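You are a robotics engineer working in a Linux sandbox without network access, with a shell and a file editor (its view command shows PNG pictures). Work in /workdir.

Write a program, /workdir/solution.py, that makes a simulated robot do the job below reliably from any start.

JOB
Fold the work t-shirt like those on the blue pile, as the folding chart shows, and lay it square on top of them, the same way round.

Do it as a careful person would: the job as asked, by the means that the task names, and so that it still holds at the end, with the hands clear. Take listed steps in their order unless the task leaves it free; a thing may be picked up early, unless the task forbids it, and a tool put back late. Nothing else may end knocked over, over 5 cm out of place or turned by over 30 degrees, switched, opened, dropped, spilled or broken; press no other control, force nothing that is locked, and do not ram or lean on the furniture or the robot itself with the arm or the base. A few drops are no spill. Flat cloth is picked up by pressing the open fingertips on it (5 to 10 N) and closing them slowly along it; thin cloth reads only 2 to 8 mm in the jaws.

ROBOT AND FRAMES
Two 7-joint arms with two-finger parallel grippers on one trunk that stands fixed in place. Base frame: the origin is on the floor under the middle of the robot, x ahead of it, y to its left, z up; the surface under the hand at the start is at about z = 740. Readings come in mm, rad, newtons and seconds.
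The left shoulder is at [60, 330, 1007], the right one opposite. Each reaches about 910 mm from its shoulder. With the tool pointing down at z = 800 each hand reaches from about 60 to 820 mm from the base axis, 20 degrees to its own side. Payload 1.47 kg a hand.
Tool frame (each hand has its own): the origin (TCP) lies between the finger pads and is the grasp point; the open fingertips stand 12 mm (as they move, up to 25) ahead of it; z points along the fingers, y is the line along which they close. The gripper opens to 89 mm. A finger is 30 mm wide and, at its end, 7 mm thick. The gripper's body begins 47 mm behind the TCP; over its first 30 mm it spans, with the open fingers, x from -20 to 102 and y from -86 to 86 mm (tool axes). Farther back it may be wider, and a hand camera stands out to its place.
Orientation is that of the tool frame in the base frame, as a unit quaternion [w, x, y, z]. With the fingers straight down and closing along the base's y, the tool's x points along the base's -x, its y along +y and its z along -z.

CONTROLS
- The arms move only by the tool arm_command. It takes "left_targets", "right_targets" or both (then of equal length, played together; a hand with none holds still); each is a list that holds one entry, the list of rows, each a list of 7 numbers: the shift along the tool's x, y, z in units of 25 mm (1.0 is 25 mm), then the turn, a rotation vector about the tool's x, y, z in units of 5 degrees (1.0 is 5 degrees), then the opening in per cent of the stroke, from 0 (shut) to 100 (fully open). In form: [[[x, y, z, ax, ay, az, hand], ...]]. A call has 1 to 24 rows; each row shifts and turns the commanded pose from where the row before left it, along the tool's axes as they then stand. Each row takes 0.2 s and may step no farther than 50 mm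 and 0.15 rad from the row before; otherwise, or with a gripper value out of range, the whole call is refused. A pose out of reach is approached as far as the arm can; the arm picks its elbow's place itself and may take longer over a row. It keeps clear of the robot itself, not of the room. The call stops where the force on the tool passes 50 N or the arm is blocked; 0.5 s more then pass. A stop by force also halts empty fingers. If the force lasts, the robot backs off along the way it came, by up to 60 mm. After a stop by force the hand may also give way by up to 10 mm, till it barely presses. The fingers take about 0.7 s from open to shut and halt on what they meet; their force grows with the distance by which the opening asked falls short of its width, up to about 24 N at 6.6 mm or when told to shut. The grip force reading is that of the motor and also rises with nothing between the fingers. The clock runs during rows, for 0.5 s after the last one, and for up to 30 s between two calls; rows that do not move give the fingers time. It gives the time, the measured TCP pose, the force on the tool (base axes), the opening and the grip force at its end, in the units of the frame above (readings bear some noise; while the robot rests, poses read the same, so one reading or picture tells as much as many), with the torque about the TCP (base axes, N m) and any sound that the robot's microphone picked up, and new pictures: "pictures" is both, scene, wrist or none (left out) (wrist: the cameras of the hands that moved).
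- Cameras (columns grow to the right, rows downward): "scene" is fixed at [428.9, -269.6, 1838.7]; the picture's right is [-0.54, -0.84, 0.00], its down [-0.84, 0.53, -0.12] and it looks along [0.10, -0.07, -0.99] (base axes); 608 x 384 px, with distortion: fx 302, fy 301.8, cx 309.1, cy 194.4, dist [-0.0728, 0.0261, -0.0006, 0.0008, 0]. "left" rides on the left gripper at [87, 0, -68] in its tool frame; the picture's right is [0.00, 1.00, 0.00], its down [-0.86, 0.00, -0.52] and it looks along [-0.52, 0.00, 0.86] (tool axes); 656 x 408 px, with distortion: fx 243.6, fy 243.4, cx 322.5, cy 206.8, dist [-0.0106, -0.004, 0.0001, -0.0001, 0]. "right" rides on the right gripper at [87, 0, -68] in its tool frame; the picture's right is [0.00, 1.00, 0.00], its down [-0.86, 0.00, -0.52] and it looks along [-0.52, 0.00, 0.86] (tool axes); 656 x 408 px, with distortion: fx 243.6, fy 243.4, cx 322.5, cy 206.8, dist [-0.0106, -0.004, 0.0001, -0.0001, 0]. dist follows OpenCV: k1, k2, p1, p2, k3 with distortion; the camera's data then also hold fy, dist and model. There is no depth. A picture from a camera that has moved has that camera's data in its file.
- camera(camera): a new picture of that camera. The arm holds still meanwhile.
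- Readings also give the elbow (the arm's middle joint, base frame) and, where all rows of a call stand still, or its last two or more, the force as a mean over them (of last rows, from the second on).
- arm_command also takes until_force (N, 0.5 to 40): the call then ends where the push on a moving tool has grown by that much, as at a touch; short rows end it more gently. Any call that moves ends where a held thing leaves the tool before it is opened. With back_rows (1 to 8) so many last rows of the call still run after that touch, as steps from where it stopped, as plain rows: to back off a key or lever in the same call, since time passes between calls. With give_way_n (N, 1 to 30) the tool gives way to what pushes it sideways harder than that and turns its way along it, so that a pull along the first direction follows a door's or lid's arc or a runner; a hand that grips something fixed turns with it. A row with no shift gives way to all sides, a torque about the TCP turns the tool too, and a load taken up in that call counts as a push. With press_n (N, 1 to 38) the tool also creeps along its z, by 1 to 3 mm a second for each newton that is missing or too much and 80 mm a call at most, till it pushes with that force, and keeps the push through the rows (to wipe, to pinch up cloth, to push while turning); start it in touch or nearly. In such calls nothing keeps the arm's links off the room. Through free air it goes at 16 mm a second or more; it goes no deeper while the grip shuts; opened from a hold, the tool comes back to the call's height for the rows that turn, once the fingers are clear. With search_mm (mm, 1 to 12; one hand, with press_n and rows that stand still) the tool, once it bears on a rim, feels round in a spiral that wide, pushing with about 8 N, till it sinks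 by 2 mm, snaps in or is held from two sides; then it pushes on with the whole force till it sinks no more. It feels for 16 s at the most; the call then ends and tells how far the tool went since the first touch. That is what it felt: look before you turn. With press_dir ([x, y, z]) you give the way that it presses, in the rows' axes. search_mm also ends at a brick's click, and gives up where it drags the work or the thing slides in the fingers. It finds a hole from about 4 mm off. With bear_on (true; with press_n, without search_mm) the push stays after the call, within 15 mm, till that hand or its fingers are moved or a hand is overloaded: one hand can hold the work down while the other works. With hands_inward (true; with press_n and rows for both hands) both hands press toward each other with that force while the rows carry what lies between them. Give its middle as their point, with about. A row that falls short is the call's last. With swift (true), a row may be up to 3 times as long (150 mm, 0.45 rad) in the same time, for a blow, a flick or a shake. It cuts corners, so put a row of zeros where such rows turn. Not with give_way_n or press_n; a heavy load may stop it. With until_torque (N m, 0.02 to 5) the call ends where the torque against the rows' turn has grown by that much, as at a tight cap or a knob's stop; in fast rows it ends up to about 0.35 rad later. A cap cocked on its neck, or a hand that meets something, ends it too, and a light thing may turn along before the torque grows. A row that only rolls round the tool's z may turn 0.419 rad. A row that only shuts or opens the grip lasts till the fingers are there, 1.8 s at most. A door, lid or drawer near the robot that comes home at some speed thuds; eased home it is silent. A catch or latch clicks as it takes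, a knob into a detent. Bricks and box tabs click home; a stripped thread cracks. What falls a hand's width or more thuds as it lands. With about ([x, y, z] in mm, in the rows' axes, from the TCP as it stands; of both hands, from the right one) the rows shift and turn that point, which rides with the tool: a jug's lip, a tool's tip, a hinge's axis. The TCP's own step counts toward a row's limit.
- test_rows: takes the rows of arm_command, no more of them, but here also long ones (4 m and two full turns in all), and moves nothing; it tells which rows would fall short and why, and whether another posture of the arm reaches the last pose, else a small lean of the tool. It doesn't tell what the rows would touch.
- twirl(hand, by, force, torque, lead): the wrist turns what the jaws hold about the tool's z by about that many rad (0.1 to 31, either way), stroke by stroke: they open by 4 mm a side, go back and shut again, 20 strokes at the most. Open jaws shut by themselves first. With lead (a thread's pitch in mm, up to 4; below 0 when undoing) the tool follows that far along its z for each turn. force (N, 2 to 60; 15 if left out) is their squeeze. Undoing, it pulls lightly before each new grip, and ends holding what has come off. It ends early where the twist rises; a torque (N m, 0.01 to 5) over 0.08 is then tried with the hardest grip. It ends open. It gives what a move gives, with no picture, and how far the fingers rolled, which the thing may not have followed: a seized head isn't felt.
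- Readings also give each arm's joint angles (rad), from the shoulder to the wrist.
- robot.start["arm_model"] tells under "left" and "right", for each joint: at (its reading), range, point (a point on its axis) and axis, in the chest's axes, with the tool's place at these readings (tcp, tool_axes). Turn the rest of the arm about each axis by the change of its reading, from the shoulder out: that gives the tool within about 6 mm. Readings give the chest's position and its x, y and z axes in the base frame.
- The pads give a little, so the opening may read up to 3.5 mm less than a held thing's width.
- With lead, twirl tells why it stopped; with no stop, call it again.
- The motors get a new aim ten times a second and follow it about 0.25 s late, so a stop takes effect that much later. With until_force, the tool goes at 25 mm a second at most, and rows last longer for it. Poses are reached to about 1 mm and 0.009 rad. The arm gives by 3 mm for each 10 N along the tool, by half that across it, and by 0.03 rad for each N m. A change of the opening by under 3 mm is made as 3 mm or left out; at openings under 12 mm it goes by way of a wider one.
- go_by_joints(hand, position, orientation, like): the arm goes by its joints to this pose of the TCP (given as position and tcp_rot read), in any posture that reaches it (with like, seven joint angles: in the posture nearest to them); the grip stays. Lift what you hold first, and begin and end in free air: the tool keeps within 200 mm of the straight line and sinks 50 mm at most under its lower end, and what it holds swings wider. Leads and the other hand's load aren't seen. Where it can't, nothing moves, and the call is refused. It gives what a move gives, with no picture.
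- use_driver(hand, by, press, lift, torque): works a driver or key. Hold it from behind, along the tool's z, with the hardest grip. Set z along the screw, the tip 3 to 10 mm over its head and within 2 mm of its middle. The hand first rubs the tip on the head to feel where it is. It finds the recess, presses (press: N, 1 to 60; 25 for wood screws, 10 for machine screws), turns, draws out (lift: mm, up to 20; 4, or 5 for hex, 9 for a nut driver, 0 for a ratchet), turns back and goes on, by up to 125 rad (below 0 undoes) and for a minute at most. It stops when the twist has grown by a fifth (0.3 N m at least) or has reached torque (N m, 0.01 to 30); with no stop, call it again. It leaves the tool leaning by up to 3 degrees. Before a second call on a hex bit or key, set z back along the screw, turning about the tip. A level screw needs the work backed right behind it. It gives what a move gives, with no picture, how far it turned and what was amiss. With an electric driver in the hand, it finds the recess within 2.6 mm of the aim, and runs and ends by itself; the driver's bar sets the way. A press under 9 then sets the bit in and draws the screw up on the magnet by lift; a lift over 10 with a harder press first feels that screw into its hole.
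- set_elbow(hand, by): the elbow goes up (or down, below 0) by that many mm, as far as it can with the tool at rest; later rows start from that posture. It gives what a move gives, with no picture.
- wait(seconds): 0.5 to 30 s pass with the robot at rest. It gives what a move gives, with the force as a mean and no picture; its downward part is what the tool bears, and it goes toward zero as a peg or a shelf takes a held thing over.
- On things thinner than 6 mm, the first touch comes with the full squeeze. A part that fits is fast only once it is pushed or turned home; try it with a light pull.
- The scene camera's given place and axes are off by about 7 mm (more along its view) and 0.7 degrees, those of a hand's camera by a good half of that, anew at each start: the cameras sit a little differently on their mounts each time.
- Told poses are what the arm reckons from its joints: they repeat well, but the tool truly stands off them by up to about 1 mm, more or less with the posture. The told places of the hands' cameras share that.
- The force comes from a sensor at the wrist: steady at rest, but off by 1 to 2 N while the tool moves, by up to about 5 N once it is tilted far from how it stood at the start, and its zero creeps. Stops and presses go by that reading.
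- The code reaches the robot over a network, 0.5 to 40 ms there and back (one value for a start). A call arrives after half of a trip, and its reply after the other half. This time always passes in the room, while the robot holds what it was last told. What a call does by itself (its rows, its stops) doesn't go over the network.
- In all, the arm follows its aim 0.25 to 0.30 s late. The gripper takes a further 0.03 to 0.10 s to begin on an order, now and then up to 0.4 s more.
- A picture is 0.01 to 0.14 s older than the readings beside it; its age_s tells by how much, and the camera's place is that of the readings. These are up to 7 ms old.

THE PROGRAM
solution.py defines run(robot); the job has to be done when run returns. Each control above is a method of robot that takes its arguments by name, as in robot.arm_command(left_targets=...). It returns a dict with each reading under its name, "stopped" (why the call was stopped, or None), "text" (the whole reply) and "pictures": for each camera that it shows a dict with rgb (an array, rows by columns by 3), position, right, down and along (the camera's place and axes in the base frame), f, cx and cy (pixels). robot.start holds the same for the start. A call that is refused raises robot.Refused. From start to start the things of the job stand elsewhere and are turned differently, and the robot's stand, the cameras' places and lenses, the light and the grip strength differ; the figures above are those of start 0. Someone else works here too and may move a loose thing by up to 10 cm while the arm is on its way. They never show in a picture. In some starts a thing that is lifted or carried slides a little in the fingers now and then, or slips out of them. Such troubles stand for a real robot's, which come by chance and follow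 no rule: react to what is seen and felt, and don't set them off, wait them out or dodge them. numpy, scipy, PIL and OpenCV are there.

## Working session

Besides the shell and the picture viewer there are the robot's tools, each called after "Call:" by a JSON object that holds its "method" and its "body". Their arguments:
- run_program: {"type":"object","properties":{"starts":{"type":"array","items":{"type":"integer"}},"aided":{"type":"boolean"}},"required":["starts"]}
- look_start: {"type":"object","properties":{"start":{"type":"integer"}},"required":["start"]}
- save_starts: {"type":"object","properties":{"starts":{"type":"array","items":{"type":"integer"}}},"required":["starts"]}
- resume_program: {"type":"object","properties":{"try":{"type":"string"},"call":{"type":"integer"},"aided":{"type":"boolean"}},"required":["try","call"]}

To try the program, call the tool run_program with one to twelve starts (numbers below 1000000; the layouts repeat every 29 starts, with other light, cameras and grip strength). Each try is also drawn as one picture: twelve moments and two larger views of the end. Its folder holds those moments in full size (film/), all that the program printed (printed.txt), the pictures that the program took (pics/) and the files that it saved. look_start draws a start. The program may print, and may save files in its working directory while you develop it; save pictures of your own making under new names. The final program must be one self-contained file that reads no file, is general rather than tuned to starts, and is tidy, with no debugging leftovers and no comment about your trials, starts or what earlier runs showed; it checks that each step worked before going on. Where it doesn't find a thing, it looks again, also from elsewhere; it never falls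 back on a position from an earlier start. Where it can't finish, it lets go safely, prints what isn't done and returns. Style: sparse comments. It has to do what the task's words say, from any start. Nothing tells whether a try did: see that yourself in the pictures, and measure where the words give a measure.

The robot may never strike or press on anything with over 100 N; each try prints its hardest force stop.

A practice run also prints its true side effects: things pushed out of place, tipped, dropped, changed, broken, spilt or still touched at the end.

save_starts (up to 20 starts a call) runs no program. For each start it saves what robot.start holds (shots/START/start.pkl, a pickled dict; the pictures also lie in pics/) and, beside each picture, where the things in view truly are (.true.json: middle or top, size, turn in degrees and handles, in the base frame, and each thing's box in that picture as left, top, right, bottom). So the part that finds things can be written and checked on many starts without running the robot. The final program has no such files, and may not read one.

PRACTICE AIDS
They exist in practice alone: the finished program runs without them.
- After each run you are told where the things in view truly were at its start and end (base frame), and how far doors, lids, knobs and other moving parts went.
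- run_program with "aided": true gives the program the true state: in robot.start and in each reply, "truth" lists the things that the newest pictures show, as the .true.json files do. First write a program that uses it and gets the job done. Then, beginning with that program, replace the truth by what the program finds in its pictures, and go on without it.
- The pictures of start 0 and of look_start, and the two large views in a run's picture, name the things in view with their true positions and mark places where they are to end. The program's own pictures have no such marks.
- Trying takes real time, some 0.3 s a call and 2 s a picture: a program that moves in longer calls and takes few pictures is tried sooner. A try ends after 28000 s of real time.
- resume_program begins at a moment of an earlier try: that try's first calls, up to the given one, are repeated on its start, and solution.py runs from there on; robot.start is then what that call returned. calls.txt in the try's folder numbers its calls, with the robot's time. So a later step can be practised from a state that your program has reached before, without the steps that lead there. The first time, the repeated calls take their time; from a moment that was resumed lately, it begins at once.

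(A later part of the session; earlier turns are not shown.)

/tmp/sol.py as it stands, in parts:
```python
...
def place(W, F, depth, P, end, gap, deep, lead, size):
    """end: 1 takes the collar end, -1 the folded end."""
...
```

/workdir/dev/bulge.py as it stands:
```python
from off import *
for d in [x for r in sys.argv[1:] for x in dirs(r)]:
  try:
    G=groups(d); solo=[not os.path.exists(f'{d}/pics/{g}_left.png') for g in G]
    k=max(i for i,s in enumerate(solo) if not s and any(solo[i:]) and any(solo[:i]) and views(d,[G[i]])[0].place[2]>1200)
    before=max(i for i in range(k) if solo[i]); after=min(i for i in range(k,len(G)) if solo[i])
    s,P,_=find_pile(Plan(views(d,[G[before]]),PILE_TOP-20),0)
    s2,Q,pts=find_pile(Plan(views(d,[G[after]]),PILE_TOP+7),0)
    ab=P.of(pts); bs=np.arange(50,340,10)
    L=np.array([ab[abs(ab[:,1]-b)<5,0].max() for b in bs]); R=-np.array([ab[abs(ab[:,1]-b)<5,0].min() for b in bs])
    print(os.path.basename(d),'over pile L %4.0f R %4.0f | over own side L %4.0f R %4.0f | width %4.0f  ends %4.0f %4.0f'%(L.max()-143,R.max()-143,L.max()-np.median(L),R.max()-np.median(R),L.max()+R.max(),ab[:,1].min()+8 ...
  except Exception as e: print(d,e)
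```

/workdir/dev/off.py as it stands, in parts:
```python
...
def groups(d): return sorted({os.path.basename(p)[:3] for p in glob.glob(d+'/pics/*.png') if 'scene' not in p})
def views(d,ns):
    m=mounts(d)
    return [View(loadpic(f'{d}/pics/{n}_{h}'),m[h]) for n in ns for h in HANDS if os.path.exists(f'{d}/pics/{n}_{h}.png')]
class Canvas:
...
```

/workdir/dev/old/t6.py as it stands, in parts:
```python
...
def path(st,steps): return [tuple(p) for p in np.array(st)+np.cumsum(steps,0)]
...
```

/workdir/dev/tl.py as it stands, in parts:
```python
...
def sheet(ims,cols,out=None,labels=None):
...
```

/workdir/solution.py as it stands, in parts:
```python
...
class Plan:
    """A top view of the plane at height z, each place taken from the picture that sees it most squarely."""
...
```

Call:
{"method": "run_program", "body": {"starts": [1261,1262,1263,1264,1265,1266,1267,1268,1269,1270]}}

```text
start 1261: the program ran to its end; ended at 314 s after 101 calls; force stops 0; side effects: none; picture: runs/076_start1261/film.png
truly, at the start (base frame, mm): work t-shirt middle [481.0, -60.0, 751.0], its own corners (two of the hem, then the upper outer ends) [[632.0, -34.0, 766.0], [377.0, 40.0, 790.0], [618.0, -342.0, 741.0], [339.0, 232.0, 741.0]], the middle of its top edge [651.0, 38.0, 742.0], 47% lying open; folded work t-shirt middle [542.0, -546.0, 789.0], turned -97.0 degrees; folded work t-shirt middle [558.0, -554.0, 769.0], turned -96.0 degrees; folded work t-shirt middle [552.0, -549.0, 749.0], turned -98.0 degrees
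truly, at the end (base frame, mm): work t-shirt middle [504.0, -531.0, 813.0], its own corners (two of the hem, then the upper outer ends) [[666.0, -449.0, 804.0], [627.0, -625.0, 803.0], [576.0, -542.0, 806.0], [582.0, -538.0, 814.0]], the middle of its top edge [682.0, -562.0, 800.0], 29% lying open; folded work t-shirt middle [528.0, -537.0, 789.0], turned -98.0 degrees; folded work t-shirt middle [544.0, -546.0, 769.0], turned -97.0 degrees
The shirt lies folded on the pile.

start 1262: the program ran to its end; ended at 311 s after 101 calls; force stops 0; side effects: none; picture: runs/076_start1262/film.png
truly, at the start (base frame, mm): work t-shirt middle [438.0, 26.0, 751.0], its own corners (two of the hem, then the upper outer ends) [[587.0, 60.0, 766.0], [328.0, 122.0, 790.0], [590.0, -248.0, 741.0], [281.0, 311.0, 741.0]], the middle of its top edge [602.0, 134.0, 742.0], 47% lying open; folded work t-shirt middle [422.0, -544.0, 789.0], turned -93.0 degrees; folded work t-shirt middle [439.0, -547.0, 769.0], turned -92.0 degrees
truly, at the end (base frame, mm): work t-shirt middle [403.0, -534.0, 811.0], its own corners (two of the hem, then the upper outer ends) [[542.0, -463.0, 806.0], [542.0, -612.0, 803.0], [489.0, -531.0, 809.0], [489.0, -534.0, 824.0]], the middle of its top edge [590.0, -527.0, 800.0], 30% lying open; folded work t-shirt middle [422.0, -539.0, 789.0], turned -93.0 degrees; folded work t-shirt middle [440.0, -541.0, 769.0], turned -92.0 degrees
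The shirt lies folded on the pile.

start 1263: the program ran to its end; ended at 302 s after 97 calls; force stops 0; side effects: none; picture: runs/076_start1263/film.png
truly, at the start (base frame, mm): work t-shirt middle [481.0, -22.0, 751.0], its own corners (two of the hem, then the upper outer ends) [[630.0, 11.0, 766.0], [372.0, 74.0, 790.0], [631.0, -298.0, 741.0], [326.0, 263.0, 741.0]], the middle of its top edge [646.0, 84.0, 742.0], 47% lying open; folded work t-shirt middle [453.0, -574.0, 789.0], turned -99.0 degrees; folded work t-shirt middle [469.0, -585.0, 769.0], turned -98.0 degrees; folded work t-shirt middle [463.0, -576.0, 749.0], turned -100.0 degrees
truly, at the end (base frame, mm): work t-shirt middle [433.0, -565.0, 811.0], its own corners (two of the hem, then the upper outer ends) [[592.0, -530.0, 804.0], [548.0, -683.0, 806.0], [515.0, -577.0, 806.0], [509.0, -584.0, 821.0]], the middle of its top edge [613.0, -601.0, 800.0], 30% lying open; folded work t-shirt middle [450.0, -568.0, 789.0], turned -100.0 degrees; folded work t-shirt middle [466.0, -576.0, 769.0], turned -99.0 degrees
The shirt lies folded on the pile.

start 1264: the program ran to its end; ended at 310 s after 99 calls; force stops 0; side effects: none; picture: runs/076_start1264/film.png
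truly, at the start (base frame, mm): work t-shirt middle [486.0, 18.0, 751.0], its own corners (two of the hem, then the upper outer ends) [[631.0, 68.0, 766.0], [367.0, 101.0, 790.0], [666.0, -239.0, 741.0], [300.0, 284.0, 741.0]], the middle of its top edge [638.0, 142.0, 742.0], 47% lying open; folded work t-shirt middle [479.0, -540.0, 789.0], turned -103.0 degrees; folded work t-shirt middle [494.0, -546.0, 769.0], turned -102.0 degrees; folded work t-shirt middle [489.0, -537.0, 749.0], turned -105.0 degrees
truly, at the end (base frame, mm): work t-shirt middle [438.0, -518.0, 815.0], its own corners (two of the hem, then the upper outer ends) [[542.0, -499.0, 802.0], [530.0, -614.0, 808.0], [534.0, -565.0, 815.0], [508.0, -529.0, 837.0]], the middle of its top edge [627.0, -563.0, 800.0], 29% lying open; folded work t-shirt middle [462.0, -532.0, 789.0], turned -105.0 degrees; folded work t-shirt middle [476.0, -535.0, 769.0], turned -104.0 degrees
The shirt lies folded on the pile.

start 1265: the program ran to its end; ended at 319 s after 98 calls; force stops 0; side effects: none; picture: runs/076_start1265/film.png
truly, at the start (base frame, mm): work t-shirt middle [474.0, -65.0, 751.0], its own corners (two of the hem, then the upper outer ends) [[620.0, -20.0, 766.0], [357.0, 21.0, 790.0], [647.0, -327.0, 741.0], [295.0, 206.0, 741.0]], the middle of its top edge [629.0, 55.0, 742.0], 47% lying open
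truly, at the end (base frame, mm): work t-shirt middle [447.0, -609.0, 812.0], its own corners (two of the hem, then the upper outer ends) [[569.0, -548.0, 809.0], [570.0, -715.0, 804.0], [540.0, -605.0, 808.0], [537.0, -610.0, 819.0]], the middle of its top edge [638.0, -618.0, 800.0], 30% lying open; folded work t-shirt middle [467.0, -606.0, 789.0], turned -97.0 degrees; folded work t-shirt middle [484.0, -613.0, 769.0], turned -95.0 degrees
The shirt lies folded on the pile.

start 1266: the program ran to its end; ended at 314 s after 99 calls; force stops 0; side effects: none; picture: runs/076_start1266/film.png
truly, at the start (base frame, mm): work t-shirt middle [530.0, -22.0, 751.0], its own corners (two of the hem, then the upper outer ends) [[678.0, 18.0, 766.0], [416.0, 68.0, 790.0], [694.0, -290.0, 741.0], [361.0, 255.0, 741.0]], the middle of its top edge [689.0, 92.0, 742.0], 47% lying open; folded work t-shirt middle [528.0, -596.0, 789.0], turned -90.0 degrees; folded work t-shirt middle [544.0, -595.0, 769.0], turned -89.0 degrees; folded work t-shirt middle [539.0, -593.0, 749.0], turned -92.0 degrees
truly, at the end (base frame, mm): work t-shirt middle [500.0, -596.0, 811.0], its own corners (two of the hem, then the upper outer ends) [[624.0, -519.0, 804.0], [638.0, -689.0, 808.0], [574.0, -594.0, 811.0], [600.0, -615.0, 807.0]], the middle of its top edge [690.0, -615.0, 800.0], 31% lying open; folded work t-shirt middle [517.0, -594.0, 789.0], turned -91.0 degrees; folded work t-shirt middle [533.0, -592.0, 769.0], turned -90.0 degrees
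The shirt lies folded on the pile.

start 1267: the program ran to its end; ended at 303 s after 92 calls; force stops 0; side effects: none; picture: runs/076_start1267/film.png
truly, at the start (base frame, mm): work t-shirt middle [453.0, -121.0, 751.0], its own corners (two of the hem, then the upper outer ends) [[603.0, -91.0, 766.0], [346.0, -23.0, 790.0], [598.0, -399.0, 741.0], [303.0, 167.0, 741.0]], the middle of its top edge [620.0, -18.0, 742.0], 47% lying open; folded work t-shirt middle [435.0, -609.0, 789.0], turned -88.0 degrees; folded work t-shirt middle [450.0, -605.0, 769.0], turned -87.0 degrees; folded work t-shirt middle [444.0, -603.0, 749.0], turned -90.0 degrees
truly, at the end (base frame, mm): work t-shirt middle [411.0, -602.0, 812.0], its own corners (two of the hem, then the upper outer ends) [[532.0, -493.0, 804.0], [538.0, -650.0, 803.0], [527.0, -718.0, 812.0], [481.0, -602.0, 830.0]], the middle of its top edge [599.0, -560.0, 800.0], 30% lying open; folded work t-shirt middle [429.0, -606.0, 789.0], turned -89.0 degrees; folded work t-shirt middle [445.0, -601.0, 769.0], turned -88.0 degrees
The shirt lies folded on the pile.

start 1268: the program ran to its end; ended at 314 s after 99 calls; force stops 0; side effects: none; picture: runs/076_start1268/film.png
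truly, at the start (base frame, mm): work t-shirt middle [460.0, -82.0, 751.0], its own corners (two of the hem, then the upper outer ends) [[612.0, -66.0, 766.0], [363.0, 25.0, 790.0], [579.0, -372.0, 741.0], [338.0, 219.0, 741.0]], the middle of its top edge [636.0, 5.0, 742.0], 47% lying open
truly, at the end (base frame, mm): work t-shirt middle [442.0, -641.0, 811.0], its own corners (two of the hem, then the upper outer ends) [[602.0, -588.0, 804.0], [551.0, -744.0, 803.0], [534.0, -669.0, 819.0], [522.0, -658.0, 824.0]], the middle of its top edge [625.0, -644.0, 800.0], 30% lying open; folded work t-shirt middle [461.0, -641.0, 789.0], turned -98.0 degrees; folded work t-shirt middle [477.0, -650.0, 769.0], turned -97.0 degrees
The shirt lies folded on the pile.

start 1269: the program ran to its end; ended at 326 s after 104 calls; force stops 0; side effects: none; picture: runs/076_start1269/film.png
truly, at the start (base frame, mm): work t-shirt middle [447.0, -110.0, 751.0], its own corners (two of the hem, then the upper outer ends) [[600.0, -95.0, 766.0], [351.0, -1.0, 790.0], [562.0, -402.0, 741.0], [329.0, 193.0, 741.0]], the middle of its top edge [624.0, -25.0, 742.0], 47% lying open; folded work t-shirt middle [448.0, -668.0, 789.0], turned -96.0 degrees; folded work t-shirt middle [464.0, -675.0, 769.0], turned -95.0 degrees; folded work t-shirt middle [458.0, -672.0, 749.0], turned -97.0 degrees
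truly, at the end (base frame, mm): work t-shirt middle [423.0, -668.0, 812.0], its own corners (two of the hem, then the upper outer ends) [[544.0, -614.0, 804.0], [556.0, -776.0, 804.0], [515.0, -692.0, 820.0], [502.0, -668.0, 816.0]], the middle of its top edge [606.0, -708.0, 800.0], 31% lying open; folded work t-shirt middle [441.0, -665.0, 789.0], turned -97.0 degrees; folded work t-shirt middle [458.0, -672.0, 769.0], turned -96.0 degrees
The shirt lies folded on the pile.

start 1270: the program ran to its end; ended at 330 s after 107 calls; force stops 0; side effects: none; picture: runs/076_start1270/film.png
truly, at the start (base frame, mm): work t-shirt middle [476.0, 64.0, 751.0], its own corners (two of the hem, then the upper outer ends) [[629.0, 58.0, 766.0], [396.0, 185.0, 790.0], [550.0, -241.0, 741.0], [400.0, 380.0, 741.0]], the middle of its top edge [663.0, 124.0, 742.0], 47% lying open; folded work t-shirt middle [441.0, -513.0, 789.0], turned -100.0 degrees; folded work t-shirt middle [457.0, -523.0, 769.0], turned -99.0 degrees; folded work t-shirt middle [451.0, -514.0, 749.0], turned -102.0 degrees; folding chart middle [784.0, -463.0, 875.0], turned -88.0 degrees
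truly, at the end (base frame, mm): work t-shirt middle [415.0, -512.0, 814.0], its own corners (two of the hem, then the upper outer ends) [[585.0, -456.0, 802.0], [528.0, -585.0, 812.0], [486.0, -528.0, 808.0], [502.0, -533.0, 827.0]], the middle of its top edge [599.0, -546.0, 800.0], 29% lying open; folded work t-shirt middle [439.0, -511.0, 789.0], turned -101.0 degrees; folded work t-shirt middle [454.0, -518.0, 769.0], turned -100.0 degrees
The shirt lies folded on the pile.
```

```bash
cd /workdir/dev; python3 bulge.py 076; python3 hm2.py 076; cp ../v/a.png ../v/b.png; python3 fu.py 076
```

```text
076_start1261 over pile L   13 R   -2 | over own side L    4 R    6 | width  296  ends   13   14
076_start1262 over pile L   21 R   -1 | over own side L   10 R    6 | width  306  ends   -4    7
076_start1263 over pile L   14 R   15 | over own side L    7 R   11 | width  316  ends    3   10
076_start1264 over pile L   10 R   -7 | over own side L    4 R    6 | width  290  ends    4   18
076_start1265 over pile L    9 R    4 | over own side L    8 R    8 | width  299  ends    2   13
076_start1266 over pile L    7 R    8 | over own side L    5 R    6 | width  301  ends   -6   12
076_start1267 over pile L   25 R   -2 | over own side L   10 R   10 | width  310  ends   -7    9
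076_start1268 over pile L   15 R    4 | over own side L    6 R    8 | width  305  ends    6    9
076_start1269 over pile L   12 R   15 | over own side L    9 R    8 | width  313  ends   -3   10
076_start1270 over pile L    2 R    1 | over own side L    3 R    8 | width  288  ends    5    9
076_start1261 base 213 good 0.98 q 0.53 [ 6. 16. 23. 33. 37.] true top None
076_start1262 base 221 good 0.98 q 0.46 [10. 17. 21. 29. 32.] true top None
076_start1263 base 215 good 0.98 q 0.59 [11. 18. 23. 29. 36.] true top None
076_start1264 base 218 good 0.99 q 0.56 [ 8. 19. 27. 40. 43.] true top None
076_start1265 base 216 good 0.99 q 0.56 [ 7. 17. 23. 32. 49.] true top None
076_start1266 base 217 good 0.94 q 0.60 [ 9. 19. 23. 30. 35.] true top None
076_start1267 base 221 good 0.91 q 0.44 [ 5. 18. 23. 34. 37.] true top None
076_start1268 base 220 good 1.00 q 0.64 [10. 17. 21. 31. 41.] true top None
076_start1269 base 218 good 1.00 q 0.50 [ 4. 21. 27. 36. 38.] true top None
076_start1270 base 217 good 0.93 q 0.41 [ 9. 19. 24. 39. 47.] true top None
076_start1261 106 124 pile -5.8 packet turn -0.4 neck [ 7. 10.] foot [ 10. 372.] 0.74
076_start1262 107 125 pile -1.6 packet turn 4.3 neck [27.  1.] foot [ -0. 362.] 0.68
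076_start1263 102 119 pile -7.1 packet turn -2.5 neck [1. 1.] foot [ 17. 363.] 0.68
076_start1264 103 122 pile -12.2 packet turn -0.5 neck [ 7. -0.] foot [ 10. 362.] 0.66
076_start1265 104 121 pile -3.6 packet turn 2.1 neck [12. -3.] foot [ -1. 359.] 0.63
076_start1266 105 123 pile 0.9 packet turn -3.6 neck [-16.  -5.] foot [  7. 356.] 0.6
076_start1267 094 114 pile 3.5 packet turn 6.8 neck [41. -1.] foot [ -1. 359.] 0.65
076_start1268 104 122 pile -5.6 packet turn 2.2 neck [17.  4.] foot [  3. 366.] 0.68
076_start1269 107 127 pile -4.5 packet turn -2.2 neck [-17.  -1.] foot [ -4. 361.] 0.57
076_start1270 114 132 pile -8.8 packet turn -1.2 neck [-1.  4.] foot [  7. 366.] 0.76
```

View /workdir/v/a.png

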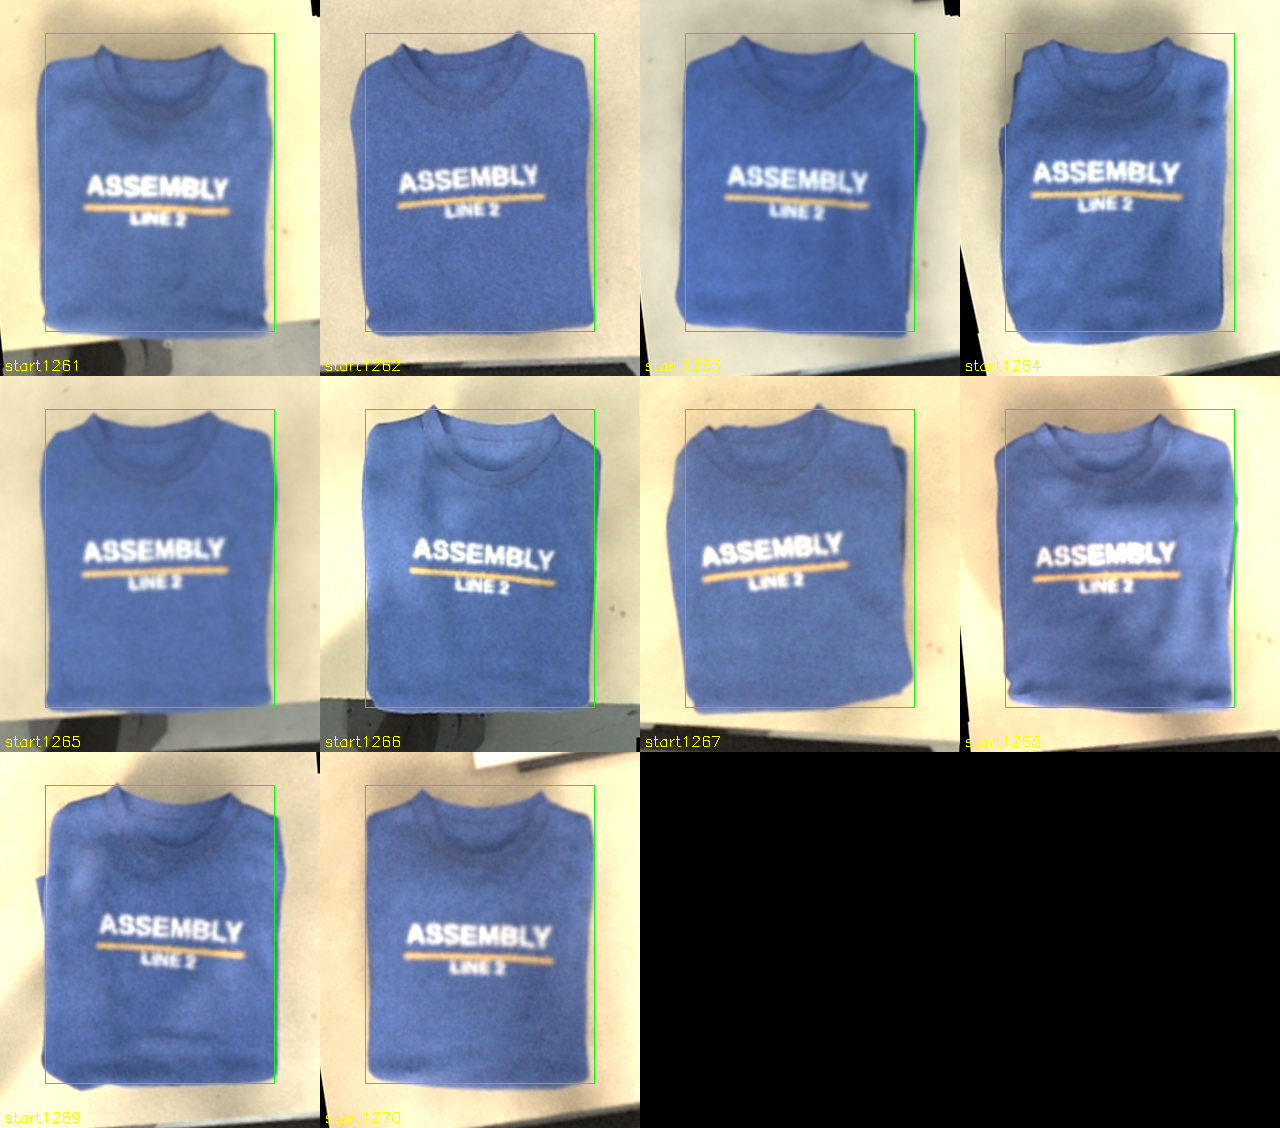

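View /workdir/v/b.png

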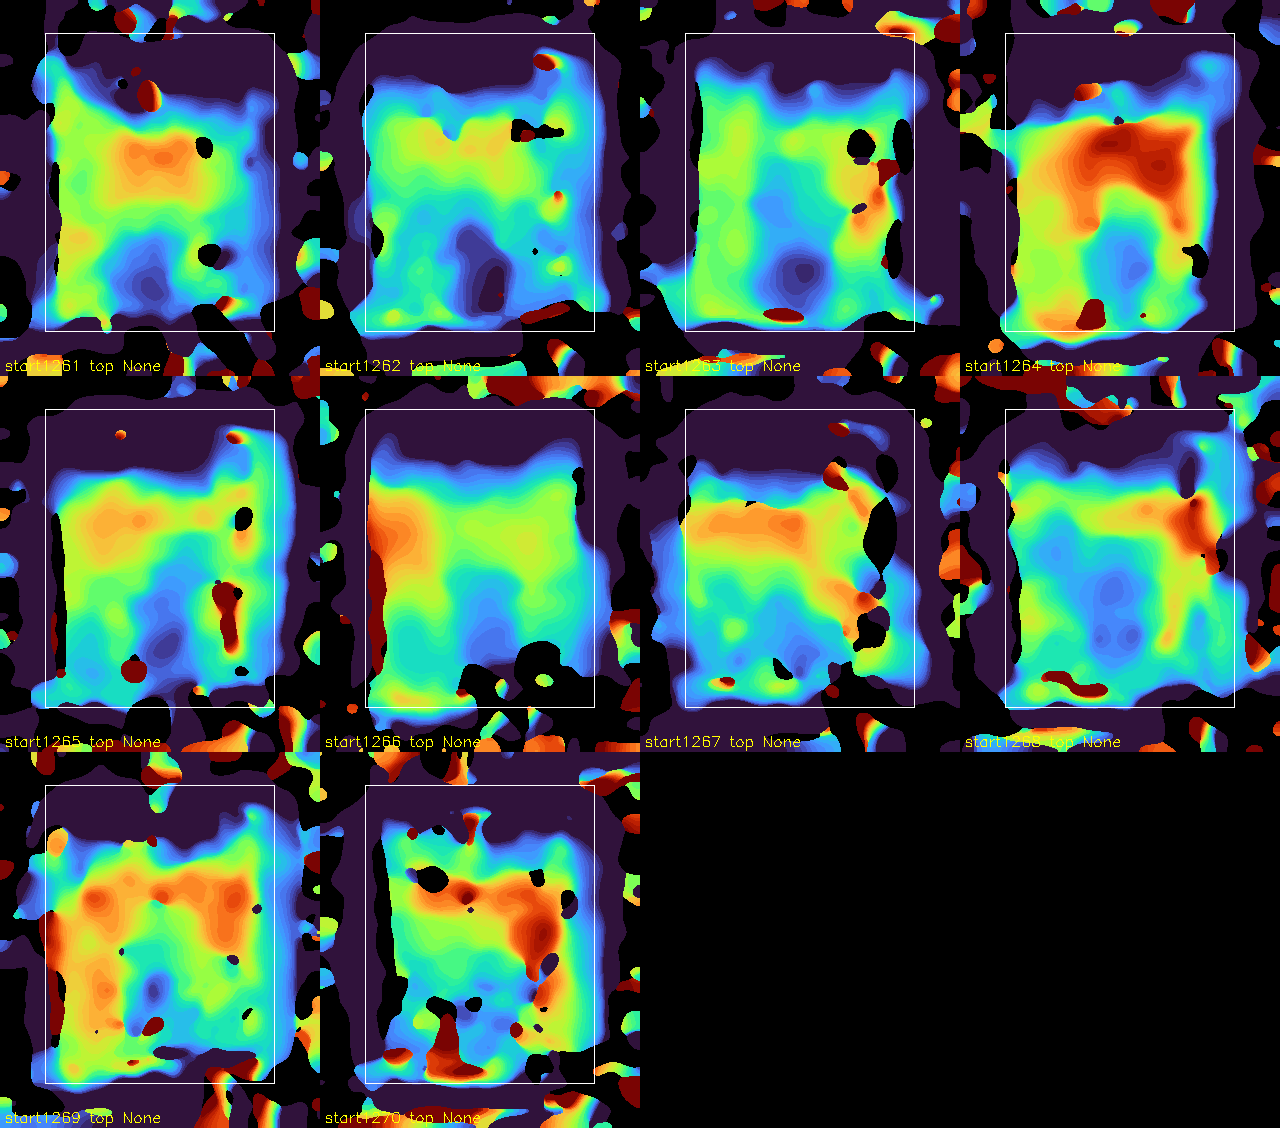

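```bash
cd /workdir/dev; python3 - <<'E'
from off import *
d='/workdir/runs/076_start1267'
G=[g for g in groups(d) if os.path.exists(f'{d}/pics/{g}_left.png') and views(d,[g])[0].place[2]>1200]
print(groups(d),G)
G=G[2:10]
sheet([Canvas(Plan(views(d,[g]),748),(200,830),(-200,560),2.3).im for g in G],4,'/workdir/v/a.png',G)
E
cmp ../solution.py ../runs/076_start1267/solution.py && echo same as tested
```

```text
['000', '005', '006', '009', '019', '032', '041', '051', '060', '061', '068', '072', '076', '080', '084', '085', '094', '095', '099', '111', '114', '115', '121'] ['005', '006', '019', '032', '041', '051', '060', '068', '080', '095', '111']
same as tested
```

View /workdir/v/a.png

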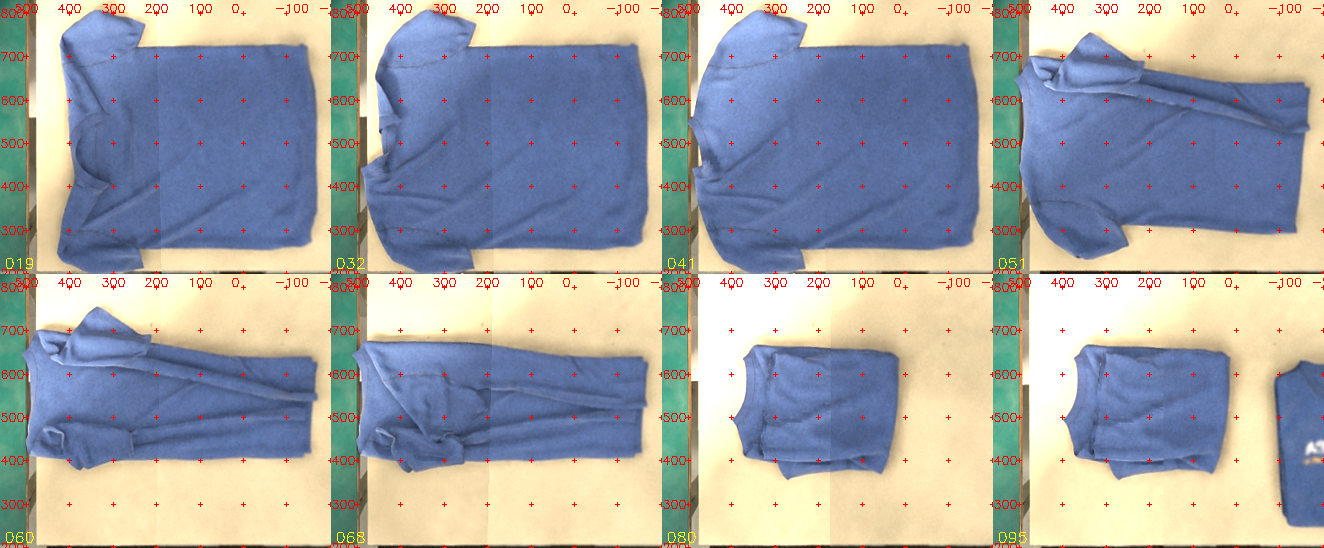

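```bash
cd /workdir; grep -nE "print\(|open\(|import |truth|log\(" solution.py | grep -v shows_print; awk 'length>120' solution.py | wc -l; wc -l solution.py; python3 -c "import solution; print(solution.run)"; cmp solution.py runs/076_start1261/solution.py && echo "identical to the tested file"
```

```text
5:import math
6:import re
7:from contextlib import suppress
9:import cv2
10:import numpy as np
11:from scipy import ndimage
12:from scipy.optimize import least_squares, minimize
13:from scipy.spatial.transform import Rotation
287:    soft, sharp = cv2.GaussianBlur(np.log(light + 8), (0, 0), 1.5), cv2.GaussianBlur(light, (0, 0), 0.7)
415:    red = np.where(plan.seen & ~plan.cloth, np.log(plan.rgb[..., 0] + 10), np.nan)
685:                print(f"Trying again: {trouble}.")
782:                print("A shoulder has slipped out of the fingers; taking it again.")
1083:                print(f"Stopped: {trouble}. Not done: {'; '.join(what for what, *_ in steps[k:])}.")
1104:        print("The shirt lies folded on the pile.")
0
1104 solution.py
<function run at 0x7f3a123e2ac0>
identical to the tested file
```

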